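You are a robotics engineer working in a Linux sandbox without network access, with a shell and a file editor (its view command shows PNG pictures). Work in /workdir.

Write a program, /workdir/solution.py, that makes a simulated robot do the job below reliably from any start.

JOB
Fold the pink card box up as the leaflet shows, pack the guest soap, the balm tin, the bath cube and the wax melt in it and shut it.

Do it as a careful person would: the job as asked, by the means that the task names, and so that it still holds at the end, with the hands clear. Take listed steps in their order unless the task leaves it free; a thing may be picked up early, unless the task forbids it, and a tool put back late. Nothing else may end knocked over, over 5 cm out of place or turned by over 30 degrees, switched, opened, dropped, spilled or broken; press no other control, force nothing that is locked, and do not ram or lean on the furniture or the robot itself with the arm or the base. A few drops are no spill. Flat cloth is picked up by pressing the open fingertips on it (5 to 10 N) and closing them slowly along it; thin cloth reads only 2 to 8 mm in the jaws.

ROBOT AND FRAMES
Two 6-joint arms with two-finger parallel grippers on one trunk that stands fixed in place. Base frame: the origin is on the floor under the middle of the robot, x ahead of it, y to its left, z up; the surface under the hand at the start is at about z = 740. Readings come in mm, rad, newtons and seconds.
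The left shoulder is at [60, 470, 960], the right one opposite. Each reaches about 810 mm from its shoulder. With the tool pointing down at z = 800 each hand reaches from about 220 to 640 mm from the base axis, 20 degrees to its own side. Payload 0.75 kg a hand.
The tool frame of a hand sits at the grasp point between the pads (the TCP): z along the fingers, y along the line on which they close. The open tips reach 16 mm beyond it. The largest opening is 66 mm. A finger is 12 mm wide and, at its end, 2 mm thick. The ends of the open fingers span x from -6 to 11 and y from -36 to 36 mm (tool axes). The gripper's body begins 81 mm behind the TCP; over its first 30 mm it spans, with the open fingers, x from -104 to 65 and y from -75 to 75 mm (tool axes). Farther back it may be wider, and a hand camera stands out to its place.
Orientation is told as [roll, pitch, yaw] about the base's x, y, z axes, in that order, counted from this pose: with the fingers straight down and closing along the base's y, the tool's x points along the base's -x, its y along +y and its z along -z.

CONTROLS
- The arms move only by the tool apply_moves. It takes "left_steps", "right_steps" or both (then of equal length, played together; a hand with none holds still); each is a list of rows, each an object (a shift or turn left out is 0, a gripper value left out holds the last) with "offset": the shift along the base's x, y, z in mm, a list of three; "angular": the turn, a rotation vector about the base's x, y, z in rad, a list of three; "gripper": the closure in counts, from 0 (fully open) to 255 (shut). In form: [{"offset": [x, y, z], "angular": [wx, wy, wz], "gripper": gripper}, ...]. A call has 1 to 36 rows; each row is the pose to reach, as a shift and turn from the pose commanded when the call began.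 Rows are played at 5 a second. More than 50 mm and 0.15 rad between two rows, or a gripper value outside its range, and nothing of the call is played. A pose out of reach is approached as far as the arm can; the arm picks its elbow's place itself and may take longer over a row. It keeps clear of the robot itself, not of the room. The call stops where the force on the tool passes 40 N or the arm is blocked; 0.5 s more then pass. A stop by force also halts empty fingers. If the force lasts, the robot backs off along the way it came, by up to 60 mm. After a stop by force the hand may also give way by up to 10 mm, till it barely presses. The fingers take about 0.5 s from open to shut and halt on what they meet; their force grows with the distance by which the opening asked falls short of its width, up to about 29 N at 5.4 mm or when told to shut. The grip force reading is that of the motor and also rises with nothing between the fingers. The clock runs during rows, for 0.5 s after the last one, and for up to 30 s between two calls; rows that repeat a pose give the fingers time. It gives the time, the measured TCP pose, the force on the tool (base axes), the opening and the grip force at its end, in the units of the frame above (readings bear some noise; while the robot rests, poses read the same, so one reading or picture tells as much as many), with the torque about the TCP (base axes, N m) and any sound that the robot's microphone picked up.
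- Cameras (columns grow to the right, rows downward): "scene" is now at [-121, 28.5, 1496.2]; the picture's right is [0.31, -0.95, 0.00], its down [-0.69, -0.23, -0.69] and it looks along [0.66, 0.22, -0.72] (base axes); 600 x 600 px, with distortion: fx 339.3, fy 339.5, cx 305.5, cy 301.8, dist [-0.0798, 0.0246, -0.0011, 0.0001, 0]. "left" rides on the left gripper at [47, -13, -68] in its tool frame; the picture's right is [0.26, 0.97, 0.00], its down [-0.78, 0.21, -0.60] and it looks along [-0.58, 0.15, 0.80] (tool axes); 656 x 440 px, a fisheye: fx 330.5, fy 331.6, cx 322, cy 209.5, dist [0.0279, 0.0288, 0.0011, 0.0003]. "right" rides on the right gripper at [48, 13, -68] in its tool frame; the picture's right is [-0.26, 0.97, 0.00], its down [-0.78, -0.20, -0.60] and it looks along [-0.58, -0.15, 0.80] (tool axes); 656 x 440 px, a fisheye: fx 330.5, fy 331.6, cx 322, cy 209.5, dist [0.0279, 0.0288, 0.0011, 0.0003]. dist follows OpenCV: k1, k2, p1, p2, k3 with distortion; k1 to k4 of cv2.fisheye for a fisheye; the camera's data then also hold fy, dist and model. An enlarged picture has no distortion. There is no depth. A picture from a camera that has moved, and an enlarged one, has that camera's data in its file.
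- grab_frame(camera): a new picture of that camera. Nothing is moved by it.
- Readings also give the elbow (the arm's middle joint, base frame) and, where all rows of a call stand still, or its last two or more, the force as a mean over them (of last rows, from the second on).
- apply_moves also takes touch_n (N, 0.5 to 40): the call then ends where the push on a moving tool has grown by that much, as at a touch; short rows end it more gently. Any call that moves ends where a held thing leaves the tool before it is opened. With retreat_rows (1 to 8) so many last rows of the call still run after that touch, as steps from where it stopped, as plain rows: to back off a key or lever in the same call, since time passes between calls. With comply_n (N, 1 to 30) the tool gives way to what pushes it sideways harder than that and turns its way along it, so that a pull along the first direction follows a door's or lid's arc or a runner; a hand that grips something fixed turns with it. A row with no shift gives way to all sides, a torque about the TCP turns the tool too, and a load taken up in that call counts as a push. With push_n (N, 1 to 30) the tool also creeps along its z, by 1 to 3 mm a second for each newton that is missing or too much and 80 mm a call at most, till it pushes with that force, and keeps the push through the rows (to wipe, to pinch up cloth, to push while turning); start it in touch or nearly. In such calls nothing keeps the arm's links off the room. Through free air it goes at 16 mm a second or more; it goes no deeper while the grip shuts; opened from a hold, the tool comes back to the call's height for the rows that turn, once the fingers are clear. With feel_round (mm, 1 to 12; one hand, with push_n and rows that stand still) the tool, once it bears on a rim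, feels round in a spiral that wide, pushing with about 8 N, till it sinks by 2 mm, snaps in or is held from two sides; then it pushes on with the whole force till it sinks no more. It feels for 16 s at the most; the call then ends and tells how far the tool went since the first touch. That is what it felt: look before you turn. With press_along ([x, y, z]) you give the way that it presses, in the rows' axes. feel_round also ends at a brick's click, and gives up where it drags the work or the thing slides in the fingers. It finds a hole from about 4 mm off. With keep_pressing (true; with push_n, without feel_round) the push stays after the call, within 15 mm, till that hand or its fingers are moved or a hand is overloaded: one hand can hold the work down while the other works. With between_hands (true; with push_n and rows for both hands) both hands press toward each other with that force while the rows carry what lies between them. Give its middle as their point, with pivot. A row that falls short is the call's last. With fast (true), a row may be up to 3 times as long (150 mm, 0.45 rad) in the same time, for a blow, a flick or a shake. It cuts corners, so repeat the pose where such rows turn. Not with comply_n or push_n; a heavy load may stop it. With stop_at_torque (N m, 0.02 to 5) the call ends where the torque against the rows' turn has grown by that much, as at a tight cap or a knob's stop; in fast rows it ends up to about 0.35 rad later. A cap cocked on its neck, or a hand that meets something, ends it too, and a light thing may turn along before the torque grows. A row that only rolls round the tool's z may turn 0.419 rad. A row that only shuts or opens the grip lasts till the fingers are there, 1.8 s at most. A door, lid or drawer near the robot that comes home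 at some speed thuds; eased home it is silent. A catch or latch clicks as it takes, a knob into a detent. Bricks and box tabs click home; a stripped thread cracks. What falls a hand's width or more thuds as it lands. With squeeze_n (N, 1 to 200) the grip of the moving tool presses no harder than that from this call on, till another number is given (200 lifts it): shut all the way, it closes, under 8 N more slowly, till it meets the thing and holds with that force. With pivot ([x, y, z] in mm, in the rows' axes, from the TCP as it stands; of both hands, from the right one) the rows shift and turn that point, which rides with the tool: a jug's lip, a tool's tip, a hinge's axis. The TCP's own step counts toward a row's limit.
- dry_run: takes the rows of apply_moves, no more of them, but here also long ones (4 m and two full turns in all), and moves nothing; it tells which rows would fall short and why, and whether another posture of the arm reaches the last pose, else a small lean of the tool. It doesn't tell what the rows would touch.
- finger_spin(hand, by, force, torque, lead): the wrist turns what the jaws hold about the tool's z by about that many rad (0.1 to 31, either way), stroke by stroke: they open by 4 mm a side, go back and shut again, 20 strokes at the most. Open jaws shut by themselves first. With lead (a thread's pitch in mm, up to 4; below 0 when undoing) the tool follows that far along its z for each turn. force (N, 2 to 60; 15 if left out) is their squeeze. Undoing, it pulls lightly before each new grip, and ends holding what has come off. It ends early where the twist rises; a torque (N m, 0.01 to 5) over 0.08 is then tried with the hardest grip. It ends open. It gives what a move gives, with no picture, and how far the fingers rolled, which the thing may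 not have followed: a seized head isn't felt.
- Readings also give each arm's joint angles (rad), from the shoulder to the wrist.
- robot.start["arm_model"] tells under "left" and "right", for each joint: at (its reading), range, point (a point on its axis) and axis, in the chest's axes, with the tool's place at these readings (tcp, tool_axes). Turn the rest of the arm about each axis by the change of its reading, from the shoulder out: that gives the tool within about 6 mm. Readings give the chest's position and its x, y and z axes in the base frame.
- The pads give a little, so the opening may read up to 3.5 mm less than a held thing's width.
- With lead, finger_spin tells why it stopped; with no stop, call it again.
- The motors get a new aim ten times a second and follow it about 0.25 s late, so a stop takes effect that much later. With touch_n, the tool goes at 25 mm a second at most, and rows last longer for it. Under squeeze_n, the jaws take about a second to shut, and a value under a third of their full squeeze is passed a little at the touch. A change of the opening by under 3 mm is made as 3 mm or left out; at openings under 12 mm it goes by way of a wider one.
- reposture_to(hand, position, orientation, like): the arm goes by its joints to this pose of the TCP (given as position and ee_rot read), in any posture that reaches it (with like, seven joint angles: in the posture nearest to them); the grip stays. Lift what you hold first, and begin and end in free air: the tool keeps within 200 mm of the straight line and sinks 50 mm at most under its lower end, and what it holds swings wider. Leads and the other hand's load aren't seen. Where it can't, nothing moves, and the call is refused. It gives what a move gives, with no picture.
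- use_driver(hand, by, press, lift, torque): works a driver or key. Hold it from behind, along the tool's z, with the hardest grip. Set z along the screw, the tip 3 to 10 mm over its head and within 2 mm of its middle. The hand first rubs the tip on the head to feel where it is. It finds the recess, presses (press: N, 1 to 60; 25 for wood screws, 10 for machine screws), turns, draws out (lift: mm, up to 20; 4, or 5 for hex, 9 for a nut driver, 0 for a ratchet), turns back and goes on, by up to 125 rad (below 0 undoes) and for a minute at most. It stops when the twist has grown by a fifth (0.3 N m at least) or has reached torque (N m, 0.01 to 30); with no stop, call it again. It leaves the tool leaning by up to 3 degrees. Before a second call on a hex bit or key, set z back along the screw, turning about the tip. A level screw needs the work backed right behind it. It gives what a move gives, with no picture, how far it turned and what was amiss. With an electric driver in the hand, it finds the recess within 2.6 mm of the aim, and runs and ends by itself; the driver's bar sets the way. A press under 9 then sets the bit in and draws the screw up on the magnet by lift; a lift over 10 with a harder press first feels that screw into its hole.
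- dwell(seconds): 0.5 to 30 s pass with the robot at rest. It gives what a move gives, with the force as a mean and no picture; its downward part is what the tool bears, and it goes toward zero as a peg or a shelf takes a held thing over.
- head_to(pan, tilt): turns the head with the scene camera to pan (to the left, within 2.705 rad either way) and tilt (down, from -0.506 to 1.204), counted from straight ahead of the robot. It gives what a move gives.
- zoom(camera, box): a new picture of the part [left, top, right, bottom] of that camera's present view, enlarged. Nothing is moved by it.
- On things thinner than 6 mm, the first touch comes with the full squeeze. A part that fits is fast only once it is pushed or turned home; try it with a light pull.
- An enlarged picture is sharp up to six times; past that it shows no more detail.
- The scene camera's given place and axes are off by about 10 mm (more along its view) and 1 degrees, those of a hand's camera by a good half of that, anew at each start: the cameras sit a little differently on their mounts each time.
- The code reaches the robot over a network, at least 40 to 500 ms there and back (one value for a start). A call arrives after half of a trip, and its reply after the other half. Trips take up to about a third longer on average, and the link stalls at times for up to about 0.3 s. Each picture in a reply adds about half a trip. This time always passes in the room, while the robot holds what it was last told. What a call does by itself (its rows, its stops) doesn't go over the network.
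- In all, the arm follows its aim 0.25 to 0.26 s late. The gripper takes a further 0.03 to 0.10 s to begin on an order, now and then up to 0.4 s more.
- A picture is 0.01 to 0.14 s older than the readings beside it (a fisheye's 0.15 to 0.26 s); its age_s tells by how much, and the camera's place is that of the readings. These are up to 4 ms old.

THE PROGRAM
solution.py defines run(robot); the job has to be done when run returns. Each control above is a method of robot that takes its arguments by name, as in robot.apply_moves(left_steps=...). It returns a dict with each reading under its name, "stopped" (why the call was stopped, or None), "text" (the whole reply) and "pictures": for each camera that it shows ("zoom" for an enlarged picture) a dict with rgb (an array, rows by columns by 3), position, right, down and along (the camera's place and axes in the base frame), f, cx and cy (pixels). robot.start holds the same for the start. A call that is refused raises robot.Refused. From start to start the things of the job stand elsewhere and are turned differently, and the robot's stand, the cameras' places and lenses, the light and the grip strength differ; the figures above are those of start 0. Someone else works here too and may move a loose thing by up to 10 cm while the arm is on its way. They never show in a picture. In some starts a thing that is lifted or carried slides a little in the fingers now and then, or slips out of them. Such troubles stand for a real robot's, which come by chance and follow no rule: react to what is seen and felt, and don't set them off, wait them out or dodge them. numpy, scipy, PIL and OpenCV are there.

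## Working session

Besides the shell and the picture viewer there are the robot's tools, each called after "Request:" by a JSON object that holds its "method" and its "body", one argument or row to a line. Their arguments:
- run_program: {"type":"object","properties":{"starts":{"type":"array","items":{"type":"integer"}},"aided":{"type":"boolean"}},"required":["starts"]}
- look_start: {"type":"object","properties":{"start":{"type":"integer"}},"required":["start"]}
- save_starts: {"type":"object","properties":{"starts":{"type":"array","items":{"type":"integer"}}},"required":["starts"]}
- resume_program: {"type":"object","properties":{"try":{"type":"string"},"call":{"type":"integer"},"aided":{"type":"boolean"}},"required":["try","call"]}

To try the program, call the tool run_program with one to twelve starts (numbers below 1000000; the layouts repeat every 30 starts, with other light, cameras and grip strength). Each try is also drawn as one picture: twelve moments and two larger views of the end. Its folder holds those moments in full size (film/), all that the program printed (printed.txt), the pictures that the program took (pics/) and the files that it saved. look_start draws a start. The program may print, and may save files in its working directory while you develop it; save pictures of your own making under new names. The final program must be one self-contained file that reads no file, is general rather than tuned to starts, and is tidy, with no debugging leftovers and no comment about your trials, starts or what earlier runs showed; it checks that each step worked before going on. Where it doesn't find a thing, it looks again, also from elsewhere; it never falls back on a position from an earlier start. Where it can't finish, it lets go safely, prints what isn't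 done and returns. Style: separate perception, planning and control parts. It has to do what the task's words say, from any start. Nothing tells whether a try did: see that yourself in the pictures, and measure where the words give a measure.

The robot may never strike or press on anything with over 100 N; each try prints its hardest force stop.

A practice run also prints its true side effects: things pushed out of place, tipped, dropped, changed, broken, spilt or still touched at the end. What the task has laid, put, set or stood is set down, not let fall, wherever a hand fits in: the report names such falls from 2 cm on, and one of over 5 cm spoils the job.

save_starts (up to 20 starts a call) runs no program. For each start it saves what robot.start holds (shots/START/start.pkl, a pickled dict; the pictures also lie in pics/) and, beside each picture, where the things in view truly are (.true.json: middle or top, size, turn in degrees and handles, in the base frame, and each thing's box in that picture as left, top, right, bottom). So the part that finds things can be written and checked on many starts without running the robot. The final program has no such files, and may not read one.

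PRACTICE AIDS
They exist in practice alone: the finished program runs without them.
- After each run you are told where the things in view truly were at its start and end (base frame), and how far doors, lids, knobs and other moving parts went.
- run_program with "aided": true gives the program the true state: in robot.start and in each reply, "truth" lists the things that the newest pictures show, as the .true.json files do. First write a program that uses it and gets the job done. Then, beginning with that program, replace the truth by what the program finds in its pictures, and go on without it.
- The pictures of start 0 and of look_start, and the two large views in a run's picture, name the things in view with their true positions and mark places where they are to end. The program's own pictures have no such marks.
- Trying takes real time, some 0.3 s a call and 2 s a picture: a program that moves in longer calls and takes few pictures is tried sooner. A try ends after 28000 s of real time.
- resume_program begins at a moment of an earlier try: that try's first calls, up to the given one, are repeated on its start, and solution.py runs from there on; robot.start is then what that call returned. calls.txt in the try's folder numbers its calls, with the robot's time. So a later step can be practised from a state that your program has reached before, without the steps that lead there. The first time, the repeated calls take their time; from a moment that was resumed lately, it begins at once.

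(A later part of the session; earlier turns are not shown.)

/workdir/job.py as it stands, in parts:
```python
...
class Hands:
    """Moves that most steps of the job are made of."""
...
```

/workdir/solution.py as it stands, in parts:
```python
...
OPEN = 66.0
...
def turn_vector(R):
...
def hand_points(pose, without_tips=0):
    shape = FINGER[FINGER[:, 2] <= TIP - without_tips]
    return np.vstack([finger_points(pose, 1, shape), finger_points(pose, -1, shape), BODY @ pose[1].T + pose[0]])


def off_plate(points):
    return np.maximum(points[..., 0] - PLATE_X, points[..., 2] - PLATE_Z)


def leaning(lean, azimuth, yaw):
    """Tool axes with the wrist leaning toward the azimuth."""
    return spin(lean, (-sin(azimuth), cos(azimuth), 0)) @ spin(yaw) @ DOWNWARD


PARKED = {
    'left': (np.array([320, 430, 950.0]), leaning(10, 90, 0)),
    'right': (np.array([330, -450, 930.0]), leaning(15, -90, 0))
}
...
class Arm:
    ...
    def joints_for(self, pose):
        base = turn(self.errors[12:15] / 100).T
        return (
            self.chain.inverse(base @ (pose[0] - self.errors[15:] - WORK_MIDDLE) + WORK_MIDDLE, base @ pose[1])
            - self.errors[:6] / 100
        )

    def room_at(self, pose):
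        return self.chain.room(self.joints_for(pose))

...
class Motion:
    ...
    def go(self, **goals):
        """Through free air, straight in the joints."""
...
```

```bash
cd /workdir && ls runs | tail -15; ls runs/111_start157; wc -l runs/111_start157/calls.txt; tail -60 runs/111_start157/calls.txt | cut -c1-200; cat runs/111_start157/printed.txt; cat dev.py; cat sel.sh; cat build.py
```

```text
108_start60
109_start72
110_start60
111_start151
111_start154
111_start155
111_start157
111_start160
111_start161
111_start163
111_start164
111_start165
111_start169
111_start170
111_start177
calls.txt
film
film.png
pics
printed.txt
solution.py
161 runs/111_start157/calls.txt
102 232.0 s apply_moves
103 239.2 s apply_moves
104 240.1 s apply_moves
105 243.1 s apply_moves
106 243.2 s zoom
107 254.9 s apply_moves
108 256.3 s apply_moves
109 256.4 s zoom
110 262.1 s apply_moves
111 263.1 s apply_moves
112 265.4 s apply_moves
113 266.2 s apply_moves
114 267.0 s apply_moves
115 269.2 s apply_moves
116 269.3 s zoom
117 273.6 s apply_moves
118 274.8 s apply_moves
119 277.7 s apply_moves
120 278.5 s apply_moves
121 279.2 s apply_moves
122 281.9 s apply_moves
123 282.0 s zoom
124 285.2 s apply_moves
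125 286.2 s apply_moves
126 288.6 s apply_moves
127 289.4 s apply_moves
128 290.2 s apply_moves
129 292.5 s apply_moves
130 292.6 s zoom
131 298.9 s apply_moves
132 300.3 s apply_moves
133 301.9 s apply_moves
134 306.1 s apply_moves
135 307.1 s apply_moves
136 310.3 s apply_moves
137 310.4 s zoom
138 323.6 s apply_moves
139 325.0 s apply_moves
140 325.1 s zoom
141 330.7 s apply_moves
142 332.1 s apply_moves
143 333.7 s apply_moves
144 337.9 s apply_moves
145 339.0 s apply_moves
146 344.4 s apply_moves
147 344.5 s zoom
148 356.1 s apply_moves
149 357.5 s apply_moves
150 357.6 s zoom
151 363.5 s apply_moves
152 364.9 s apply_moves
153 366.5 s apply_moves
154 370.8 s apply_moves
155 371.8 s apply_moves
156 375.0 s apply_moves
157 375.1 s zoom
158 384.5 s apply_moves
159 385.9 s apply_moves
160 388.0 s apply_moves
161 389.4 s apply_moves
Not done: folding the near front ear, and all that comes after it.
# dev only: call counting, checkpoints, truth
import pickle,os,glob,time,traceback
import job,vision
from job import *
NAMES={'right side':'near side','left side':'far side','right front ear':'near front ear','left front ear':'far front ear','right back ear':'near back ear','left back ear':'far back ear','right lid wing':'near wing','left lid wing':'far wing','lid flap':'flap'}
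SHORT={'base':'tilt','front wall':'F','wall top':'T','inner wall':'I','back wall':'B','lid':'L','flap':'P',**{k:''.join(w[0] for w in k.split()) for k in PANELS if k[:3] in('far','nea')}}
PIVOT={'near wing':(-92.1,-209.3),'far wing':(92.1,-209.3)}
class Counted:
    def __init__(s,robot,n=0): s.robot=robot; s.n=n; s.start=robot.start; s.Refused=robot.Refused; s.truth=None; s.time=0; s.high={}; s.forces={}
    def __getattr__(s,k):
        f=getattr(s.robot,k)
        def g(**kw):
            s.n+=1; r=f(**kw); s.time=r.get('time_s',s.time)
            if k in('zoom','grab_frame'): s.truth=r.get('truth')
            if k=='apply_moves' and 'left_contact_force' in r:
                s.forces={h:np.array(r[h+'_contact_force']) for h in HANDS}
                for h,f_ in s.forces.items():
                    size=np.linalg.norm(f_)
                    if size>31 and abs(size-s.high.get(h,0))>2: log(f'  F{s.n}{h[0]}={size:.0f}'); s.high[h]=size
                    if size<25: s.high[h]=0
            for l in r['text'].split('\n'):
                if k=='apply_moves' and not l.startswith(('left_','right_','time_s','chest','head pan','stops so far')) and 'joints allow' not in l and l: log('  text:',l[:200])
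            return r
        return g
def from_truth(truth,old):
    """-> carton, names seen"""
    ang=dict(old.angles); P=[];Q=[]
    T={NAMES.get(t['name'][14:],t['name'][14:]):t for t in truth if t['name'].startswith('pink card box')}
    for k,t in T.items():
        if 'now' in t: ang[k]=t['now']
    c=Carton((0,0),0,{**ang,'base':0})
    for k,t in T.items():
        if k=='': P.append(c.centre); Q.append(t['centre'])
        elif 'pivot' in t and (PANELS[k][0]=='base' or PANELS[k][0] in T): P.append(c.at(PANELS[k][0],[*PIVOT.get(k,PANELS[k][1]),0])); Q.append(t['pivot'])
    if len(P)<4: return old.bent(ang),set(T)
    P=np.array(P,float)-c.centre;Q=np.array(Q,float); U,_,V=np.linalg.svd((Q-Q.mean(0)).T@(P-P.mean(0))); R=U@np.diag([1,1,np.linalg.det(U@V)])@V
    t=Q.mean(0)-R@P.mean(0); yaw=np.degrees(np.arctan2(R[1,0],R[0,0])); tilt=np.degrees(np.arcsin(R[2,1])); tilt=tilt if tilt>3.5 else 0
    c=Carton((0,0),yaw,{**ang,'base':tilt}); c=c.moved(t[:2]-c.centre[:2],yaw); c.lift=t[2]-c.centre[2]
    return c,set(T)
def show(c,old=None):
    return f"({c.place[0]:.0f},{c.place[1]:.0f},{c.yaw:.1f}) "+' '.join(f"{SHORT[k]}={v:.0f}" for k,v in c.angles.items() if abs(v-(old.angles[k] if old else 0))>2.4)
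def differ(a,b,seen=()):
    d=a.place-b.place; dy=wrap(a.yaw-b.yaw)
    return (f"d({d[0]:.1f},{d[1]:.1f},{dy:.1f}) " if np.abs(d).max()>1.5 or abs(dy)>.7 else '')+' '.join(f"{SHORT[k]}{v-b.angles[k]:+.0f}" for k,v in a.angles.items() if (k in seen or k=='base') and abs(v-b.angles[k])>(3.5 if k in('lid','base') else 6))
class Sure:
    doubt=dict.fromkeys(PANELS,0); share=1
class DevEyes(Eyes):
    use_truth=False; gauge=None; last=None; true=None
    def close_view(s,*a):
        s.view=Eyes.close_view(s,*a); return s.view
    def settle(s,*a):
        c=Eyes.settle(s,*a); r=s.room
        log('  room edge',r.edge,'leaflet',r.leaflet,'tray',r.tray,r.tray_yaw,'right %.0f'%r.tray_right,show(c))
        if s.robot.truth: s.gauge=(from_truth(s.robot.truth,c)[0],c); s.true=c; log('  gauge',differ(*s.gauge))
        return c
    def truly(s,expected):
        a,b=s.gauge; t,seen=from_truth(s.robot.truth,s.true.bent({k:expected.angles[k] for k in expected.angles if s.last is None or expected.angles[k]!=s.last.angles[k]}))
        s.true=t if len(seen)<3 else t.moved(b.place+spin(b.yaw-a.yaw)[:2,:2]@(t.place-a.place),t.yaw+b.yaw-a.yaw); return s.true,seen
    def track(s,expected,loose,shapes=()):
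        if not hasattr(s,'fixed'): s.fixed={'base'}
        if type(s.robot.robot).__name__=='Fake': s.tracker=Sure(); return expected.bent({k:expected.angles[k]-4 for k in BACK[:2] if k in loose and 24<expected.angles[k]<28})
        t0=time.time()
        c=Eyes.track(s,expected,loose,shapes); note=('q%.2f'%s.tracker.share if s.tracker.share<.9 else '')+''.join(f' {SHORT[k]}~' for k in loose if s.tracker.doubt[k]>6 and len(loose)<9 and k not in FRONT)
        view=s.view; t=seen=None
        if s.robot.truth and s.gauge: t,seen=s.truly(expected)
        with open('looks.pkl','ab') as f: pickle.dump(dict(n=s.robot.n,picture={k:v for k,v in view.picture.items() if k!='rgb'},camera=view.camera,expected=expected,loose=dict(loose),fixed=set(s.fixed),true=t,seen=seen,got=c,hands={h:(*a.true_pose(a.q),a.width) for h,a in s.arms.items()}),f)
        log('   ',s.robot.n,show(c,s.last),('ERR '+differ(c,t,seen) if t and differ(c,t,seen) else ''),note); s.last=c
        return c
def spy(s):
    if s.eyes.gauge: s.robot_.zoom(camera='scene',box=[200,220,420,440]); log('      spy',show(s.eyes.truly(s.carton)[0],s.carton),[(a.true_pose(a.q)[0]-a.goal()[0]).round() for a in s.arms.values()],*s.robot_.forces.values(),' '.join(f"{t['name'][14:]}={t['now']:.0f}" for t in s.robot_.truth if t['name'][14:] in(('back wall','lid','lid flap') if s.carton.angles['front wall']>80 else FRONT)))
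job.Eyes=DevEyes
def link(j,robot): j.eyes.room and j.eyes.room.__dict__.setdefault('span',(j.eyes.room.obstacles[0,1],j.eyes.room.obstacles[j.eyes.room.obstacles[:,2]==TABLE][:,1].max())); j.plan.__dict__.setdefault('latest',{}); j.plan.__dict__.setdefault('refused',Counter()); j.robot_=j.motion.robot=j.eyes.robot=robot
def run(robot,first=0,last=99,src=None,truth=False,spying=False):
    robot=Counted(robot); DevEyes.use_truth=truth
    if spying: job.spy=spy
    if isinstance(src,dict): n=int(os.getcwd().split('start')[-1]); run_,first=src[n]; src=f'{run_}_start{n}'
    if src:
        j=pickle.load(open(glob.glob(f'/workdir/runs/{src}*/ck_{first}.pkl')[0],'rb')); robot.n=j.n
        if isinstance(j.holding,set): j.holding={h:[(0,-55),(0,-45)] for h in j.holding}; j.station=(front_station(j.eyes.room),j.slide_blank)
    else: j=Job(robot)
    for i,step in enumerate([*j.steps(),None] if 0 else each(j)):
        if i<first: continue
        j.n=robot.n; link(j,None); j.eyes.view=j.eyes.tracker=None; pickle.dump(j,open(f'ck_{i}.pkl','wb')); link(j,robot)
        log('==',i,'call',robot.n,'t',robot.time)
        if i==last or step is None: break
        try: step()
        except Unfinished as e: log('!! UNFINISHED',e); j.get_clear(); break
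        except Exception: log(traceback.format_exc()); raise
def each(j):
    yield from j.steps()
    yield None
# sel.sh first last src truth spying
echo "import sys; sys.path.insert(0,'/workdir'); import dev
def run(robot): dev.run(robot,first=${1:-0},last=${2:-99},src=${3:-None},truth=${4:-False},spying=${5:-False})" > /workdir/solution.py
# builds the self-contained program:  build.py [out]
import ast,re,sys,io,tokenize
W=116
HEAD='''"""Folds the pink card box as its leaflet shows, packs the four treats in it and shuts it.

The parts are: geometry and the things of the job; perception (pictures, calibration, tracking of the creases);
planning (strokes, postures and routes); control (soft arms, moves on the carton); and the job's steps.
"""
'''
def source():
    text=''
    for name in ('geo','carton','vision','plan','core','job'):
        t=open(f'/workdir/{name}.py').read().replace("exec(open('/workdir/tracker.py').read())",open('/workdir/tracker.py').read())
        text+=re.sub(r'^from (geo|carton|vision|plan|core) import .*\n','',t,flags=re.M)+'\n'
    return text
def is_debug(n):
    if isinstance(n,ast.Expr) and isinstance(n.value,ast.Call) and getattr(n.value.func,'id','') in('log','spy'): return True
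    if isinstance(n,ast.FunctionDef) and n.name in('log','spy'): return True
    if isinstance(n,ast.Assign) and getattr(n.targets[0],'id','')=='_log': return True
    return isinstance(n,ast.If) and not n.orelse and all(map(is_debug,n.body))
class Tidy(ast.NodeTransformer):
    def generic_visit(s,n):
        for f in('body','orelse'):
            if isinstance(getattr(n,f,None),list): setattr(n,f,[x for x in getattr(n,f) if not is_debug(x)])
        if isinstance(n,ast.ExceptHandler) and n.name and not any(isinstance(x,ast.Name) and x.id==n.name for b in n.body for x in ast.walk(b)): n.name=None
        return super().generic_visit(n)
    def visit_Name(s,n): n.id='self' if n.id=='s' else n.id; return n
    def visit_arg(s,n): n.arg='self' if n.arg=='s' else n.arg; return n
    def visit_Expr(s,n):
        if isinstance(n.value,ast.Constant) and str(n.value.value).startswith('#'):
            COMMENTS.append(n.value.value); return ast.Expr(ast.Name(f'COMMENT_{len(COMMENTS)-1}'))
        return s.generic_visit(n)
COMMENTS=[]
def scan(t):
    """depth at each char, and whether it is inside a string"""
    depth=[];ins=[];d=0;q=None
    for i,c in enumerate(t):
        if q: ins.append(1); depth.append(d); q=None if c==q and t[i-1]!='\\' else q; continue
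        if c in'\'"': q=c; ins.append(1); depth.append(d); continue
        if c in')]}': d-=1
        depth.append(d); ins.append(0)
        if c in'([{': d+=1
    return depth,ins
def pairs(t):
    _,ins=scan(t); st=[];out=[]
    for i,c in enumerate(t):
        if ins[i]: continue
        if c in'([{': st.append(i)
        elif c in')]}' and st: out.append((st.pop(),i))
    return [p for p in out if not any(a<p[0] and p[1]<b for a,b in out)]
def pieces(t):
    depth,ins=scan(t)
    for pat,after in((r' for ',0),(r', ',1),(r' if | else ',0),(r' or ',0),(r' and ',0),(r' \| ',0),(r' & ',0),(r' [+-] ',0),(r' [*/@] ',0)):
        cuts=[m.start()+after for m in re.finditer(pat,t) if depth[m.start()]==0 and not ins[m.start()]]
        if pat==', ': cuts=[c for c in cuts if not re.search(r'(lambda|^for) [\w, *]*$',t[:c])]
        if cuts: return [t[a:b].strip() for a,b in zip([0]+cuts,cuts+[len(t)])]
    return None
def fill(t,ind):
    if len(t)+ind<=W: return [' '*ind+t]
    ps=pieces(t)
    if not ps: return wrap(t,ind)
    out=[];cur=''
    for p in ps:
        if cur and len(cur)+1+len(p)+ind<=W: cur+=' '+p; continue
        if cur: out.append(' '*ind+cur); cur=''
        if len(p)+ind<=W: cur=p
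        else: out+=wrap(p,ind) if p.endswith(',') and pieces(p)==None else fill(p,ind)
    return out+([' '*ind+cur] if cur else [])
def wrap(t,ind,top=False):
    if len(t)+ind<=W: return [' '*ind+t]
    ps=[p for p in pairs(t) if p[1]-p[0]>1]; good=[p for p in ps if p[0]+1+ind<=W and len(t)-p[1]+ind<=W]
    a,b=max(good or ps,key=lambda p:p[1]-p[0])
    if top and (len(t)-b>12 or b-a<0.45*len(t)):
        depth,ins=scan(t); m=re.match(r'(return |if |while |yield )(.*?)(:?)$',t)
        eq=[x.end() for x in re.finditer(r' [-+|]?= ',t) if depth[x.start()]==0 and not ins[x.start()]]
        head,body,tail=m.groups() if m else (t[:eq[-1]],t[eq[-1]:],'') if eq else (None,)*3
        if head and pairs(body)!=[(0,len(body)-1)] and (pieces(body) or len(body)+ind+4<=W): return [' '*ind+head+'(']+fill(body,ind+4)+[' '*ind+')'+tail]
    return wrap(t[:a+1],ind)+fill(t[a+1:b],ind+4)+wrap(t[b:],ind)
def bare(t):
    m=re.match(r'(return |[\w., *\[\]]+ = )(\(.*\))$',t)
    if m and pairs(m[2])==[(0,len(m[2])-1)] and re.match(r'[a-z]',t) and not m[2].startswith('(*') and not m[2].endswith(',)') and isinstance(ast.parse(m[2]).body[0].value,ast.Tuple): return m[1]+m[2][1:-1]
    return t
tree=Tidy().visit(ast.parse(source())); plain=ast.unparse(ast.fix_missing_locations(tree)); out=[]; doc=False; last_top=''
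for line in plain.split('\n'):
    t=line.strip(); ind=len(line)-len(line.lstrip())
    if doc or t.startswith('"""'):
        doc^=t.count('"""')==1
        if not doc and not t.startswith('"""'): out+=[line[:-3],' '*ind+'"""']
        else: out.append(line)
        continue
    if not t: continue
    m=re.fullmatch(r'COMMENT_(\d+)',t); kind='def' if re.match('(def|class) ',t) else 'other'
    if m: c=COMMENTS[int(m[1])]; kind='section' if c.startswith('##') else 'comment'
    if ind==0:
        gap=2 if 'section'==kind or 'def' in(kind,last_top) and last_top!='section' else 1 if last_top=='section' and kind!='def' or kind=='comment' else 2 if kind=='def' else 0
        if t.startswith('import cv2'): gap=1
        out+=['']*gap; last_top=kind
    elif kind=='def' and not out[-1].endswith(':') or ind and out[-1].startswith('    ') and inner and ind<=inner: out.append('')
    inner=ind if kind=='def' and ind>0 and (ind>4 or not in_class) else (inner if 'inner' in dir() and inner and ind>inner else 0)
    if ind==0: in_class=t.startswith('class ')
    if kind=='section': out+=['# '+'-'*(W-2),'# '+c[3:],'# '+'-'*(W-2)]
    elif m: out.append(' '*ind+c)
    else: out+=wrap(bare(t) if len(line)<=W+2 and len(bare(t))+ind<=W else t,ind,True)
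text=HEAD+'\n'.join(out)+'\n'
want=ast.dump(ast.parse(re.sub(r'^ *COMMENT_\d+\n','',plain,flags=re.M))); got=ast.parse(text); got.body=got.body[1:]
norm=lambda d:re.sub(r'\\n +(?=[\'"])','',d)
assert norm(want)==norm(ast.dump(got)),'differs'
open(sys.argv[1] if len(sys.argv)>1 else '/workdir/final.py','w').write(text)
print(len(out),'lines;',[ (i+6,len(l)) for i,l in enumerate(out) if len(l)>120])
```

```bash
cd /workdir && grep -h "would meet" runs/*/log.txt | sort | uniq -c | sort -rn | head -20; grep -l "would meet" runs/*/log.txt | tr '\n' ' '; cat carton.py
```

```text
      2   text: left hand out of reach, approached as far as the arm can: row 4 (row 4: the arm would meet the robot's body; short by 14.0 mm and 0.0 rad)
      1 right hand out of reach, approached as far as the arm can: row 11 (row 11: the arm would meet the robot's body; short by 13.0 mm and 0.0 rad)
      1 True 250.625 right hand would fall short: row 1 (row 1: the arm would meet the robot's body; short by 5.0 mm and 0.0 rad; no clear posture reaches the last pose from here; it does with the tool turned by [-0.192, 0.192, 0.0] rad about the base axes)
      1 True 236.25 right hand would fall short: row 1 (row 1: the arm would meet the robot's body; short by 22.0 mm and 0.0 rad; no clear posture reaches the last pose from here; it does with the tool turned by [0.0, 0.262, 0.0] rad about the base axes)
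      1 True 207.5 right hand would fall short: row 1 (row 1: the arm would meet the robot's body; short by 53.0 mm and 0.0 rad; no clear posture reaches the last pose from here)
      1   text: right hand out of reach, approached as far as the arm can: row 8 (row 8: the arm would meet the robot's body; short by 6.0 mm and 0.0 rad)
      1   text: right hand out of reach, approached as far as the arm can: row 3 (row 3: the arm would meet the robot's body; short by 23.0 mm and 0.0 rad)
      1   text: right hand out of reach, approached as far as the arm can: row 1 (row 1: the arm would meet the robot's body; short by 9.0 mm and 0.0 rad)
      1   text: right hand out of reach, approached as far as the arm can: row 1 (row 1: the arm would meet the robot's body; short by 21.0 mm and 0.017 rad)
      1   text: right hand out of reach, approached as far as the arm can: row 1 (row 1: the arm would meet the robot's body; short by 15.0 mm and 0.0 rad)
      1   text: right hand out of reach, approached as far as the arm can: row 1 (row 1: the arm would meet the robot's body; short by 11.0 mm and 0.017 rad)
      1   text: left hand out of reach, approached as far as the arm can: row 5 (row 5: the arm would meet the robot's body; short by 9.0 mm and 0.017 rad)
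      1   text: left hand out of reach, approached as far as the arm can: row 5 (row 5: the arm would meet the robot's body; short by 7.0 mm and 0.017 rad)
      1   text: left hand out of reach, approached as far as the arm can: row 3 (row 3: the arm would meet the robot's body; short by 4.0 mm and 0.0 rad)
      1   text: left hand out of reach, approached as far as the arm can: row 3 (row 3: the arm would meet the robot's body; short by 13.0 mm and 0.0 rad)
      1   text: left hand out of reach, approached as far as the arm can: row 2 (row 2: the arm would meet the robot's body; short by 20.0 mm and 0.0 rad)
      1   text: left hand out of reach, approached as far as the arm can: row 1 (row 1: the arm would meet the robot's body; short by 7.0 mm and 0.0 rad)
      1   text: left hand out of reach, approached as far as the arm can: row 1 (row 1: the arm would meet the robot's body; short by 28.0 mm and 0.0 rad)
      1   text: left hand out of reach, approached as far as the arm can: row 1 (row 1: the arm would meet the robot's body; short by 21.0 mm and 0.0 rad)
      1   text: left hand out of reach, approached as far as the arm can: row 1 (row 1: the arm would meet the robot's body; short by 12.0 mm and 0.0 rad)
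runs/018_start0/log.txt runs/030_start0/log.txt runs/031_start0/log.txt runs/053_start0/log.txt runs/063_start14/log.txt runs/065_start12/log.txt runs/083_start37/log.txt runs/092_start37/log.txt from geo import *
'## The things of the job'
"# The carton's frame lies in the middle of its base: x toward the far side, y toward the front wall."
HALF_CARD=1.4
def mirrored(points): return [(-x,y) for x,y in points[::-1]]
def symmetric(points): return points+mirrored(points)
def panels():
    """Each panel's parent, a point of its crease, the way out from the crease and its outline, all in the flat blank."""
    table={'base':(None,(0,-132.6),(0,1),symmetric([(96.5,-81.5),(96.5,81.5)])),
     'front wall':('base',(0,81.5),(0,1),symmetric([(97.5,81.5),(97.5,132.5)])),
     'wall top':('front wall',(0,132.5),(0,1),symmetric([(94,132.5),(93.7,139.5)])),
     'inner wall':('wall top',(0,139.5),(0,1),symmetric([(93.7,139.5),(92,188.3),(71,188.3),(69,191.2),(37,191.2),(35,188.3)])),
     'back wall':('base',(0,-81.5),(0,-1),symmetric([(96.5,-132.6),(96.5,-81.5)])),
     'lid':('back wall',(0,-132.6),(0,-1),symmetric([(92,-285.7),(92,-132.6)])),
     'flap':('lid',(0,-285.7),(0,-1),symmetric([(76.5,-327.6),(87,-285.7)]))}
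    for end,sign,flip in (('far',1,list),('near',-1,mirrored)):
        side=end+' side'
        table[side]=('base',(96.5*sign,0),(sign,0),flip([(96.5,-78.2),(147.7,-78.2),(147.7,78.2),(96.5,78.2)]))
        table[end+' front ear']=(side,(123*sign,78.2),(0,1),flip([(99.5,78.2),(146,78.2),(146,118.5),(136.5,138),(99.5,138)]))
        table[end+' back ear']=(side,(123*sign,-78.2),(0,-1),flip([(99.5,-136),(136,-136),(146,-116),(146,-78.2),(99.5,-78.2)]))
        table[end+' wing']=('lid',(92*sign,-224),(sign,0),flip([(92,-278),(135.5,-262),(135.5,-186),(123,-163),(112,-149),(102,-141.5),(92,-139)]))
    return table
PANELS=panels()
FRONT=('front wall','wall top','inner wall')
LOCKED={'front wall':90,'wall top':80,'inner wall':100}
CORNERS=('near side','far side','near front ear','far front ear')
BACK=('back wall','lid','flap')
SHUT={'back wall':88,'lid':92,'flap':88}
SPRUNG_OPEN=[{'back wall':47,'lid':lid,'flap':55} for lid in (30,42,54)]
TRAY=(300,130)
TRAY_FLOOR=746.
TREATS={'guest soap':(60,40,22),'balm tin':(42,42,19),'bath cube':(38,38,24),'wax melt':(50,36,18)}
def on_panel(name,out,along=0):
    """A place on a panel, measured from its crease."""
    _,point,way,_=PANELS[name]
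    return [point[0]+out*way[0]-along*way[1],point[1]+out*way[1]+along*way[0],0]
def top_of(name):
    length,width,_=TREATS[name]
    if name=='balm tin': return np.array([(cos(a),sin(a)) for a in range(0,360,20)])*width/2
    return rectangle(length,width)
class Carton:
    """Where the carton lies and how far each crease is bent.

    The base's own angle lifts the front about the lid's crease."""
    def __init__(s,place,yaw,angles=None):
        s.place=np.array(place[:2],float); s.yaw=yaw; s.angles=angles or dict.fromkeys(PANELS,0.)
        s.frames={None:(spin(yaw),np.array([*s.place,TABLE+HALF_CARD]))}
        s.axes,s.centre=s.frame('base')
    def moved(s,place,yaw): return Carton(place,yaw,s.angles)
    def bent(s,angles): return Carton(s.place,s.yaw,{**s.angles,**angles})
    def bent_to(s,names,angles): return s.bent(dict(zip(names,angles)))
    def tilted(s,angle): return s.bent({'base':angle})
    def angles_of(s,names): return tuple(s.angles[name] for name in names)
    def toward(s,other,share): return s.moved(s.place+share*(other.place-s.place),s.yaw+share*wrap(other.yaw-s.yaw))
    def is_near(s,other,distance,angle): return np.linalg.norm(s.place-other.place)<distance and abs(wrap(s.yaw-other.yaw))<angle
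    def frame(s,name):
        """The turn and shift that take a panel from the flat blank to where it is."""
        if name not in s.frames:
            parent,point,out,_=PANELS[name]; R,shift=s.frame(parent)
            point=np.array([*point,0.]); fold=spin(s.angles[name],(out[1],-out[0],0))
            s.frames[name]=R@fold,shift+R@(point-fold@point)
        return s.frames[name]
    def at(s,name,points):
        R,shift=s.frame(name)
        return np.asarray(points,float)@R.T+shift
    def local(s,name,points):
        R,shift=s.frame(name)
        return (points-shift)@R
    def normal(s,name):
        """Out of the panel's inner face."""
        return s.frame(name)[0][:,2]
    def faces(s,eye):
        """The corners of each panel's face that is turned to the eye."""
        return [s.at(name,[(x,y,side) for x,y in outline]) for name,(*_,outline) in PANELS.items() for side in [np.sign(s.local(name,eye)[2])*HALF_CARD]]
    def distance(s,points):
        """From each point to the nearest panel, taken as a rectangle."""
        nearest=np.inf
        for name,(*_,outline) in PANELS.items():
            local=s.local(name,points); local[...,:2]-=np.clip(local[...,:2],np.min(outline,0),np.max(outline,0))
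            nearest=np.minimum(nearest,(local*local).sum(-1))
        return np.sqrt(nearest)-HALF_CARD
    def surface(s,names=tuple(PANELS)[1:]):
        """Points all over these panels."""
        points=[]
        for name in names:
            outline=np.float32(PANELS[name][3]); grid=product(*[sweep(a,b,10) for a,b in zip(outline.min(0),outline.max(0))])
            points.append(s.at(name,[(x,y,0) for x,y in grid if cv2.pointPolygonTest(outline,(float(x),float(y)),True)>-0.1]))
        return np.vstack(points)
    def raised_parts(s):
        points=s.surface()
        return points[points[:,2]>TABLE+9]
```

View /workdir/runs/111_start157/film.png

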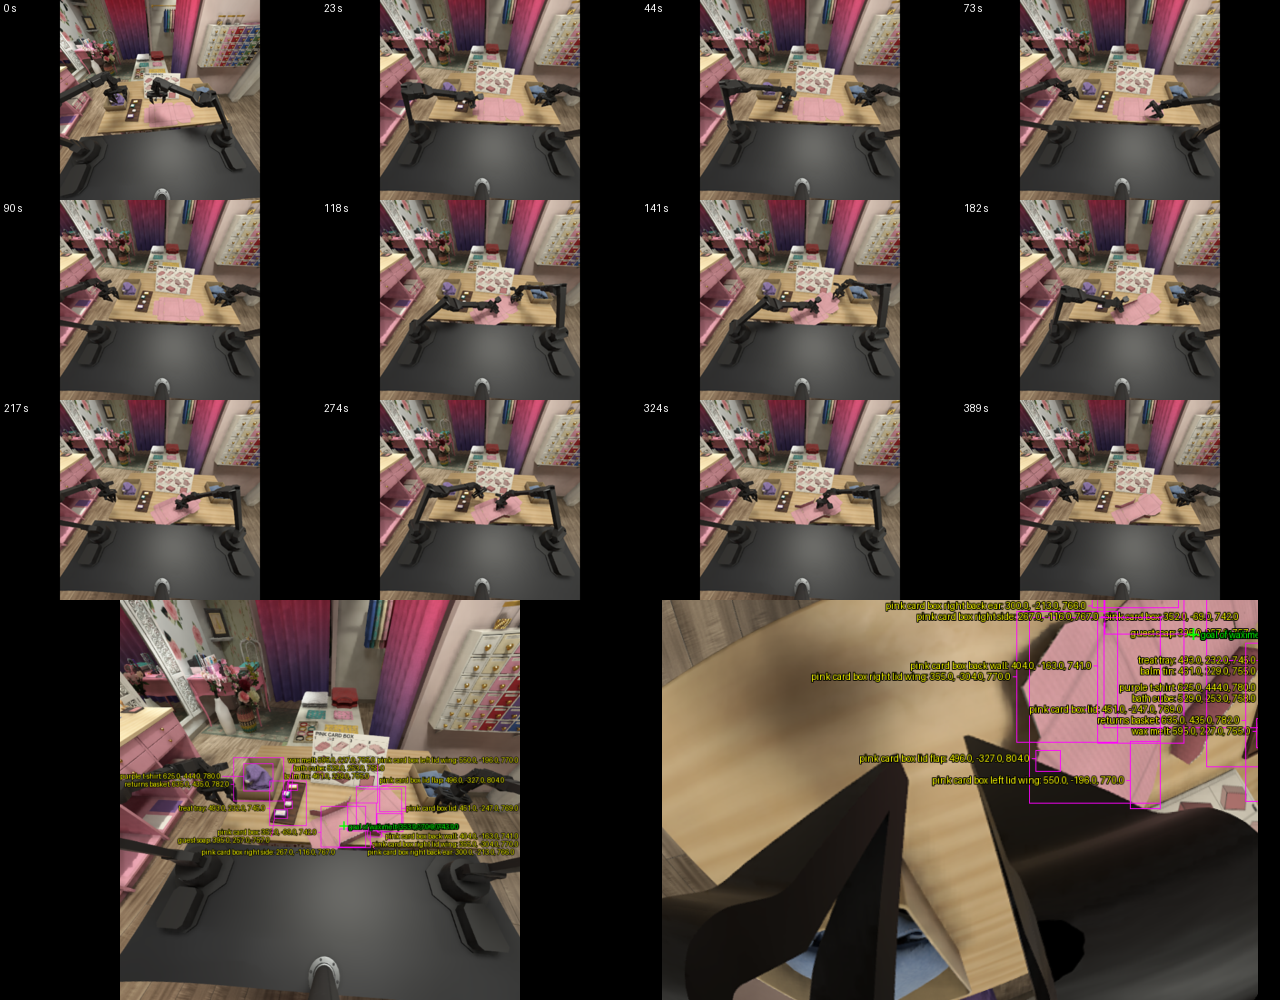

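```bash
cd /workdir && grep -n -B12 -A8 "would meet" runs/092_start37/log.txt | cut -c1-170; cat vision.py | sed -n 1,400p
```

```text
63-    grip left 8.4 lag 2.0
64-    160 (413,0,-21.6) F=90  
65-== 11 call 160 t 358.5
66-  plan left (45, 10, 0, 1) margin 30
67-  plan right (0, 30, 60, 0) margin 24
68-    164 (413,1,-21.6)   
69-  plan left (45, 20, 0, 1) margin 28
70-    grip left 1.9 lag 1.4
71-    170 (413,1,-21.8) nbe=84  
72-== 12 call 170 t 389.0
73-  plan right (45, 10, 0, 1) margin 30
74-  plan left (2, 38, 60, 180) margin 13
75:  text: left hand out of reach, approached as far as the arm can: row 5 (row 5: the arm would meet the robot's body; short by 7.0 mm and 0.017 rad)
76-  !! SETBACK a pose was out of reach
77:  text: left hand out of reach, approached as far as the arm can: row 4 (row 4: the arm would meet the robot's body; short by 14.0 mm and 0.0 rad)
78-    181 (418,19,-25.1)    nw~
79-  plan left (0, -1) margin 30
80-    grip left 8.4 lag 2.8
81-    186 (411,0,-22.0)   
82-  plan right (45, 10, 0, 1) margin 30
83-  plan left (2, 38, 60, 180) margin 13
84:  text: left hand out of reach, approached as far as the arm can: row 5 (row 5: the arm would meet the robot's body; short by 9.0 mm and 0.017 rad)
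85-  !! SETBACK a pose was out of reach
86:  text: left hand out of reach, approached as far as the arm can: row 4 (row 4: the arm would meet the robot's body; short by 14.0 mm and 0.0 rad)
87:  text: left hand out of reach, approached as far as the arm can: row 1 (row 1: the arm would meet the robot's body; short by 28.0 mm and 0.0 rad)
88-    195 (406,11,-22.6) L=17   nbe~ nw~
89:  text: left hand out of reach, approached as far as the arm can: row 1 (row 1: the arm would meet the robot's body; short by 21.0 mm and 0.0 rad)
90-  !! SETBACK a pose was out of reach
91:  text: left hand out of reach, approached as far as the arm can: row 3 (row 3: the arm would meet the robot's body; short by 13.0 mm and 0.0 rad)
92-    202 (412,16,-27.3) L=13 ERR d(1.8,10.2,-4.1)   nw~
93-!! UNFINISHED folding the far back ear
from carton import *
'## Perception: pictures'
def blurred(image,sigma): return cv2.GaussianBlur(image.astype(np.float32),(0,0),sigma)
def sample(image,pixels):
    """Image values at (column, row) places; 0 outside the image."""
    return map_coordinates(image,pixels.reshape(-1,2).T[::-1],order=1).reshape(pixels.shape[:-1])
def given_camera(picture): return np.array([picture[key] for key in ('right','down','along')]).T,np.array(picture['position'])
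class View:
    """A picture, the axes and position of its camera, and where it shows pink card (1), something else (-1) or the dark robot (0)."""
    def __init__(s,picture,camera=None):
        s.picture=picture; s.axes,s.position=s.camera=camera or given_camera(picture)
        s.rgb=blurred(picture['rgb'],0.8); red,green,blue=cv2.split(s.rgb); bright=np.percentile(red,90)
        s.pink=(red+blue-2*green)/(red+green+blue+30); s.colour=(red+blue-2*green)*200/bright
        dark=(red<0.28*bright)|((red<0.5*bright)&(red-blue<0.1*bright))
        dark=cv2.morphologyEx(dark.astype(np.uint8),cv2.MORPH_OPEN,np.ones((5,5)))
        s.clear=1-cv2.dilate(dark,np.ones((7,7))).astype(np.float32)
        s.card=np.where(blue>red,-1,np.clip((s.pink-0.035)/0.03,-1,1))*s.clear
    def project(s,points,camera=None):
        axes,position=camera or s.camera; picture=s.picture; lens=picture.get('dist')
        x,y,z=np.moveaxis((np.asarray(points,float)-position)@axes,-1,0)
        if picture.get('model')=='fisheye':
            radius=np.hypot(x,y)+1e-9; angle=np.arctan2(radius,z); scale=angle*np.polyval([*lens[::-1],1],angle**2)/radius
        else:
            scale=1/np.maximum(z,1)
            if lens is not None: scale=scale*np.polyval([lens[1],lens[0],1],np.minimum((x*x+y*y)*scale**2,3))
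        return np.stack([picture['f']*x*scale+picture['cx'],picture.get('fy',picture['f'])*y*scale+picture['cy']],-1)
    def against(s,wood):
        """Brightness and hue (two logarithms), both relative to the colour of the table."""
        red,green,blue=cv2.split((s.rgb+4)/np.float32(wood+4))
        return green,np.dstack([np.log(red/green),np.log(blue/green)])
def lowered(view,points,by):
    """The points that look the same but lie this much lower."""
    rays=points-view.position
    return points-by*rays/rays[...,2:]
class TopView:
    """A square grid on a level plane, on which shapes are sought."""
    def __init__(s,view,middle,reach,cell,z):
        span=np.arange(-reach,reach+cell/2,cell); s.cell=cell
        s.points=np.stack(np.meshgrid(middle[0]+span,middle[1]+span,[z],indexing='ij'),-1)[:,:,0]; s.pixels=view.project(s.points)
    def of(s,image): return sample(image,s.pixels).astype(np.float32)
    def stamp(s,outlines,yaw,radius):
        half=int(radius/s.cell); shape=np.zeros((2*half+1,)*2,np.uint8)
        for outline in outlines:
            corners=(np.array(outline)@spin(yaw)[:2,:2].T)[:,::-1]/s.cell+half
            cv2.fillPoly(shape,[np.int32(corners*16)],1,shift=4)
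        return shape.astype(np.float32)
    def best_match(s,layers,yaws):
        """The score, place and yaw at which the layers' images agree most with their templates."""
        best=(-np.inf,None,None)
        for yaw in yaws:
            scores=sum(cv2.matchTemplate(image,template,cv2.TM_CCORR) for image,template in layers(yaw))
            _,score,_,(column,row)=cv2.minMaxLoc(scores); half=(len(s.points)-len(scores))//2
            if score>best[0]: best=(score,s.points[row+half,column+half],float(yaw))
        return best
def ringed(shape,width):
    """A template that counts for a shape and against the ring round it."""
    template=2*shape-cv2.dilate(shape,np.ones((2*width+1,)*2))
    return template/np.abs(template).sum()
def along_lines(corners,gap):
    """Points on a polyline in a panel, each with the line's direction."""
    corners=np.pad(np.array(corners,float),((0,0),(0,1))); points,ways=[],[]
    for a,b in zip(corners,corners[1:]):
        count=int(np.linalg.norm(b-a)/gap); points+=[a+(b-a)*(i+0.5)/count for i in range(count)]; ways+=[unit(b-a)]*count
    return np.reshape(points,(-1,3)),np.reshape(ways,(-1,3))
'## Perception: the flat blank as a target for calibration'
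HALF_RIM=[[(0,188.3),(35,188.3),(37,191.2),(69,191.2),(71,188.3),(92,188.3),(94,132.5),(97.5,132.5),(97.5,82)],
 [(99.5,80),(99.5,138),(136.5,138),(146,118.5),(146,78.2),(147.7,78.2),(147.7,-78.2),(146,-78.2),(146,-116),(136,-136),(99.5,-136),(99.5,-80)],
 [(96.5,-82),(96.5,-132.6),(92,-132.6)],
 [(93,-139),(102,-141.5),(112,-149),(123,-163),(135.5,-186),(135.5,-262),(92,-278),(92,-285.7),(87,-285.7),(76.5,-327.6),(0,-327.6)],
 [(35,73),(72,73),(72,77.3),(35,77.3),(35,73)]]
'# How large the errors of an arm tend to be.'
ERROR_SPREAD=np.array([1,1,1,2.5,2.5,5,.7,.7,.7,4,4,4,.4,.4,.4,3,3,3])
def blank_rim(blank):
    """Points on the rim of the flat blank's upper face, and the ways outward and along at each."""
    points,ways=(np.vstack(part) for part in zip(*[along_lines(line,4.3) for line in HALF_RIM]))
    points,outward,ways=(np.vstack([half,half*[-1,1,1]]) for half in (points,np.cross(UP,ways),ways))
    return blank.at('base',points+HALF_CARD*UP),outward@blank.axes.T,ways@blank.axes.T
def find_carton(view,carton,reach,turns):
    """The carton, shifted and turned to where it best matches the pink of the view, and how well it does (up to 1)."""
    level=TABLE+2*HALF_CARD; top=TopView(view,carton.place,reach+350,4,level)
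    table=np.percentile(top.of(np.clip(view.pink,-0.1,0.1)+1-view.clear)[87:-87,87:-87],10)
    image=top.of(blurred(np.clip((view.pink-np.clip(table,-0.08,-0.03)-0.065)/0.04,-1,1)*view.clear,0.7))
    def layers(yaw):
        outlines=[lowered(view,face,face[:,2:]-level)[:,:2]-carton.place for face in carton.moved(carton.place,yaw).faces(view.position)]
        return [(image,ringed(top.stamp(outlines,0,350),3))]
    score,place,yaw=top.best_match(layers,carton.yaw+turns)
    return carton.moved(place,wrap(yaw)),score
def rim_in_view(view,camera,points,outward,along):
    """The pixels of points on a rim, and the rim's normals there."""
    pixels,ahead,outside=view.project([points,points+0.5*along,points+0.5*outward],camera)
    normals=(ahead-pixels)[:,::-1]*[-1,1]; normals*=np.where(((outside-pixels)*normals).sum(1)<0,-1,1)[:,None]
    return pixels,normals/np.linalg.norm(normals,axis=1)[:,None]
def find_rim(view,pixels,normals,reach,against_card=False):
    """Where the pink ends near each pixel, or dips if card lies behind; how sharply it does; and whether the place is in the open."""
    offsets=np.arange(-reach-2,reach+2.01,0.5); lines=pixels[:,None]+normals[:,None]*offsets[:,None]
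    profiles=np.mean([sample(view.colour,lines+aside*normals[:,None,::-1]*[-1,1]) for aside in (-1.5,0,1.5)],0)
    drop=np.where(np.reshape(against_card,(-1,1)),8*gaussian_filter1d(profiles,2.5,axis=1,order=2),-2*gaussian_filter1d(profiles,1.5,axis=1,order=1))
    peak=(drop*np.exp(-0.5*(offsets/reach)**2))[:,5:-5].argmax(1)+5
    before,top,after=(drop[np.arange(len(pixels)),peak+k] for k in (-1,0,1))
    found=pixels+normals*(offsets[peak]+0.5*np.clip(0.5*(before-after)/(before-2*top+after-1e-6),-1,1))[:,None]
    return found,top,np.min([sample(view.clear,found+k*normals) for k in (-3,0,3)],0)>0.9
def moved_along(camera,old,new):
    """The camera that sees the new blank as this one sees the old."""
    R=new.axes@old.axes.T
    return R@camera[0],new.centre+R@(camera[1]-old.centre)
def sight_blank(view,blank):
    """The camera that lays the blank's rim on the picture and the weights of its six values, or None if the rim does not fit."""
    seen,_=find_carton(view,blank,60,np.arange(-9,10,1.5)); camera=moved_along(view.camera,seen,blank); rim=blank_rim(blank)
    def changed(by): return turn(by[:3]/100)@camera[0],camera[1]+by[3:]
    def misses(by): return np.r_[((view.project(rim[0],changed(by))-found)*normals).sum(1)[usable],by*0.01*reach]
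    for reach in (20,12,7,4,3,3):
        pixels,normals=rim_in_view(view,camera,*rim); found,drop,clear=find_rim(view,pixels,normals,reach); usable=clear&(drop>4)
        fit=least_squares(misses,np.zeros(6),loss='cauchy',f_scale=max(0.4,reach/6),max_nfev=15); camera=changed(fit.x)
    if (np.abs(fit.fun[:-6])<1).sum()<max(70,0.75*usable.sum()): return None
    spread=np.linalg.inv(fit.jac.T@fit.jac)+np.diag([0.01]*3+[0.1]*3)
    return camera,np.linalg.cholesky(np.linalg.inv(spread)).T
def calibrate(arms,sightings,blank):
    """Sets each arm's errors so that its camera stands where the sightings put it, and tells where the blank lies then."""
    def unpack(x): return dict(zip(HANDS,x[3:].reshape(2,-1)*ERROR_SPREAD)),Carton(blank.place+x[:2],blank.yaw+x[2])
    def misses(x):
        errors,placed=unpack(x); parts=[]
        for hand,q,picture,(axes,position),weights in sightings:
            model=moved_along(arms[hand].camera(picture,q,errors[hand]),placed,blank)
            parts.append(weights@np.r_[100*turn_vector(model[0]@axes.T),model[1]-position])
        return np.concatenate([*parts,x[3:]])
    while min(sum(sighting[0]==hand for sighting in sightings) for hand in HANDS)>=4:
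        fit=least_squares(misses,np.zeros(3+2*len(ERROR_SPREAD)),loss='soft_l1',ftol=1e-4)
        worst=np.abs(fit.fun[:6*len(sightings)]).reshape(-1,6).max(1); log('  calibration',worst)
        if worst.max()<5:
            errors,placed=unpack(fit.x)
            for hand in HANDS: arms[hand].errors=errors[hand]
            return placed
        del sightings[worst.argmax()]
    raise Setback('the hand cameras did not see the blank well')
'## Perception: the room and the treats'
'# The middle and the spread of each hue.'
HUES={'white':((-0.14,0.31),0.17),'tray':((0.16,0.12),0.25),'guest soap':((0.3,0.95),0.4),'balm tin':((-0.14,0.31),0.17),'bath cube':((-1.1,0.25),0.6),'wax melt':((0.03,-0.7),0.4)}
def likeness(hue,name):
    middle,spread=HUES[name]
    return np.clip(2.5-2*np.linalg.norm(hue-middle,axis=2)/spread,0,1)
def table_colour(view,blank):
    """The colour round the flat blank."""
    points,outward,_=blank_rim(blank); pixels=view.project(points+20*outward); pixels=pixels[sample(view.card,pixels)<-0.9]
    return np.array([np.percentile(sample(channel,pixels),60) for channel in cv2.split(view.rgb)])
def patches(mask):
    """For each cell of the mask, the size of the patch that it is a part of."""
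    _,labels,stats,_=cv2.connectedComponentsWithStats(mask.astype(np.uint8))
    return stats[labels,cv2.CC_STAT_AREA]*(labels>0)
class Room:
    """The table's near edge, the tray, the foot of the leaning leaflet, and points on what the hands must keep off."""
    def __init__(s,view,blank):
        top=TopView(view,(500,0),700,5,TABLE); x,y,_=np.moveaxis(top.points,-1,0)
        light,hue=view.against(table_colour(view,blank)); brightness=top.of(light)
        table=(brightness>0.58)&(top.of(np.linalg.norm(hue,axis=2))<0.14)
        share=(table|(top.of(view.card)>0.5))[:,abs(y[0])<400].mean(1)
        s.edge=x[(np.convolve(share,[1]*8+[-1]*8,'same')*(x[:,0]<400)).argmax(),0]
        brown=np.where(brightness<0.72,top.of(likeness(hue,'tray'))*(brightness>0.22),-1)*(x>s.edge)*(x<800)
        _,middle,s.tray_yaw=top.best_match(lambda yaw:[(np.float32(brown),ringed(top.stamp([rectangle(*TRAY)],yaw,200),4))],range(0,180,2))
        s.tray=lowered(view,middle,-8); s.tray_right=(s.tray[1]+rectangle(*TRAY)@spin(s.tray_yaw)[1,:2]).min()
        white=patches(cv2.morphologyEx(np.uint8((top.of(likeness(hue,'white'))>0.5)&(brightness>0.8)&(x>s.edge)),cv2.MORPH_CLOSE,np.ones((3,3))))
        sheet=white==white.max(); s.leaflet=x[sheet].min(); span=y[sheet&(x<s.leaflet+80)]; s.span=span.min(),span.max()
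        leaflet=[(s.leaflet+0.65*rise,along,TABLE+rise) for rise in range(0,280,14) for along in sweep(*s.span,14)]
        known=(s.off_tray(top.points)<35)|(blank.distance(top.points)<25)|s.at_leaflet(top.points,90)
        other=patches(cv2.morphologyEx(np.uint8(~table&~known&(x>s.edge+20)&(x<900)),cv2.MORPH_OPEN,np.ones((3,3))))>150
        s.obstacles=np.vstack([leaflet,*[top.points[::3,::3][other[::3,::3]]+rise*UP for rise in (25,55,85)]])
    def at_leaflet(s,points,aside):
        return (points[...,0]>s.leaflet-10)&(points[...,1]>s.span[0]-aside)&(points[...,1]<s.span[1]+aside)
    def may_hold_treats(s,points):
        return (points[...,0]>s.edge-20)&(points[...,0]<s.tray[0]+280)&~s.at_leaflet(points,15)
    def off_tray(s,points):
        """How far outside the tray's rim the points lie."""
        return (np.abs((points-s.tray)@spin(s.tray_yaw))[...,:2]-np.divide(TRAY,2)).max(-1)
def find_treat(view,wood,room,name,middle,reach,least=1.05):
    """The point that a treat stands on and its yaw, from its colour and its white label, or None.

    The tin is grey, bright or dark by what it reflects, so it must also stand out from what is round it."""
    length,width,height=TREATS[name]; top=TopView(view,middle,reach+45,1.5,TRAY_FLOOR+height); light,hue=view.against(wood)
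    free=room.may_hold_treats(lowered(view,top.points,TRAY_FLOOR+height-TABLE))
    maps={kind:free*top.of(likeness(hue,kind)*np.clip(5*light-(2.5 if kind=='white' else 0.5),0,1)) for kind in ('white',*TREATS)}
    foreign=sum(image for kind,image in maps.items() if kind not in (name,'balm tin')); labels=maps['white']
    if name=='balm tin': foreign=foreign+0.5*maps[name]
    else: labels=np.maximum(labels,0.6*maps[name])
    def layers(yaw):
        label=top.stamp([rectangle(0.76*length,0.7*width)],yaw,45); face=top.stamp([top_of(name)],yaw,45)
        frame,ring=face-label,cv2.dilate(face,np.ones((7,7)))-face
        return [(labels,label/label.sum()),(maps[name],frame/frame.sum()),(foreign,-ring/ring.sum())]
    score,place,yaw=top.best_match(layers,[0] if name=='balm tin' else range(0,180,4)); log('    treat',name,place,yaw,'%.2f'%score)
    if score<least: return None
    return lowered(view,place,0 if room.off_tray(place)<0 else TRAY_FLOOR-TABLE)-height*UP,yaw
exec(open('/workdir/tracker.py').read())
'## Perception: the cameras'
class Eyes:
    """Takes the pictures and keeps what was learnt from them."""
    def __init__(s,robot,arms):
        s.robot,s.arms=robot,arms; s.room=None; s.treats={}; s.wood={}; s.fixed={'base'}
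    def picture(s,camera): return s.robot.grab_frame(camera=camera)['pictures'][camera]
    def close_view(s,points,border):
        """The scene camera's picture, enlarged round the points."""
        pixels=s.wide.project(points); limits=np.array(s.wide.rgb.shape[1::-1])
        scale=s.wide.picture['f']/950; size=int(np.clip(np.ptp(pixels,axis=0).max()+2*border*scale,520*scale,limits.min()))
        left,top=map(int,np.clip((pixels.min(0)+pixels.max(0)-size)/2,0,limits-size))
        picture=s.robot.zoom(camera='scene',box=[left,top,left+size,top+size])['pictures']['zoom']
        return View(picture,s.wide.camera)
    def register(s,blank):
        """Sets the scene camera so that it sees the flat blank in this place."""
        sighting=sight_blank(s.close_view(blank_rim(blank)[0],60),blank)
        if not sighting: raise Setback('the outline of the blank was not found')
        s.wide=View(s.wide.picture,sighting[0])
    def first_look(s):
        """The blank and the room, to within a few centimetres."""
        for pan in (0.05,-0.3,0.4):
            s.robot.head_to(pan=pan,tilt=0.87); s.wide=View(s.picture('scene'))
            blank,score=find_carton(s.wide,Carton((420,-60),0),240,np.arange(-180,180,3))
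            if score>0.4:
                s.register(blank)
                return blank,Room(s.wide,blank)
        raise Setback('the blank is not in sight')
    def sight(s,hand,blank):
        view=View(s.picture(hand)); sighting=sight_blank(view,blank)
        return [(hand,s.arms[hand].q,view.picture,*sighting)] if sighting else []
    def settle(s,sightings,blank):
        """Calibrates all three cameras, if the blank has lain still, and gives its true place."""
        rim=blank_rim(blank)[0]; before=s.wide.project(rim); s.register(blank)
        if np.abs(s.wide.project(rim)-before).max()>0.6: raise Setback('the blank has moved')
        colours=[table_colour(View(picture,camera),blank) for hand,_,picture,camera,_ in sightings if hand=='left']
        placed=calibrate(s.arms,sightings,blank); s.wide=View(s.wide.picture,moved_along(s.wide.camera,blank,placed))
        s.wood={'scene':table_colour(s.wide,placed),'left':np.median(colours,0)}; s.room=Room(s.wide,placed)
        return placed
    def track(s,expected,loose,shapes=()):
        """Looks for the carton where it is expected, then round that place, and then all over the table.

        If it may have sprung into other shapes, the one that matches best is taken to start from."""
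        for reach,turns in ((0,0),(130,40),(330,180))[bool(shapes):]:
            start=expected
            if reach:
                view=s.close_view(expected.surface(),1.3*reach)
                start,_=max((find_carton(view,expected.bent(shape),reach,sweep(-turns,turns,4)) for shape in ({},*shapes)),key=lambda match:match[1])
            s.tracker=Tracker(s.close_view(start.surface(),45),start,loose,s.fixed); carton=s.tracker.fit(start)
            if s.tracker.share>(0.6 if reach else 0.86): return carton
        raise Setback('the carton cannot be made out')
    def find_treats(s,carton):
        """On the tray, in the box or near them."""
        s.treats={}; places=np.vstack([s.room.tray+np.outer((-150,150),spin(s.room.tray_yaw)[:,0]),carton.surface(['base'])])
        middle=(places.min(0)+places.max(0))/2
        for border in (70,220):
            view=s.close_view(places,border)
            for name in TREATS:
                found=s.treats.get(name) or find_treat(view,s.wood['scene'],s.room,name,middle,np.abs(places-middle).max()+border)
                if found: s.treats[name]=found
            if len(s.treats)==len(TREATS): break
    def spot_treats(s,names,middle,reach,**options):
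        """With the left hand's camera; tells whether they were all found."""
        arm=s.arms['left']; picture=s.picture('left'); view=View(picture,arm.camera(picture,arm.q))
        found={name:find_treat(view,s.wood['left'],s.room,name,middle,reach,**options) for name in names}
        s.treats.update({name:place for name,place in found.items() if place})
        return all(found.values())
```

```bash
cd /workdir && cat > ex2.py <<'EOF'
import pickle,re
from job import *
def run(robot):
    j=Hands(robot); arm=j.arms['left']; rng=np.random.default_rng(0); out=[]
    j.motion.go(right=(*PARKED['right'],OPEN))
    for yaw0 in (-90,0,90,180,-180):
        home=(np.array([300,0,900.]),leaning(10,30,yaw0),OPEN)
        if arm.room_at(home)<0.1: continue
        j.motion.go(left=home)
        n=0
        while n<70:
            R=leaning(rng.uniform(0,35),rng.uniform(-120,150),yaw0+rng.uniform(-50,50)); o=rng.choice([0,30])
            p=np.array([rng.uniform(190,260),rng.uniform(-60,40),rng.uniform(775,830)]); pose=(p,R,o)
            d=off_plate(hand_points(pose)).min()
            if not -8<d<25 or arm.room_at(pose)<0.1 or np.abs(arm.joints_for(pose)-arm.q).max()>1.6: continue
            n+=1
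            rows=[{'offset':(q-arm.sent[0]).tolist(),'angular':turn_vector(R@arm.sent[1].T).tolist(),'gripper':int(255*(1-o/OPEN))} for q in (p+[70,0,70],p)]
            t=robot.dry_run(left_steps=rows)['text']; out.append((pose,t))
    pickle.dump(out,open('probe.pkl','wb'))
EOF
echo "import sys; sys.path.insert(0,'/workdir'); from ex2 import run" > solution.py
```

```text
(no output)
```

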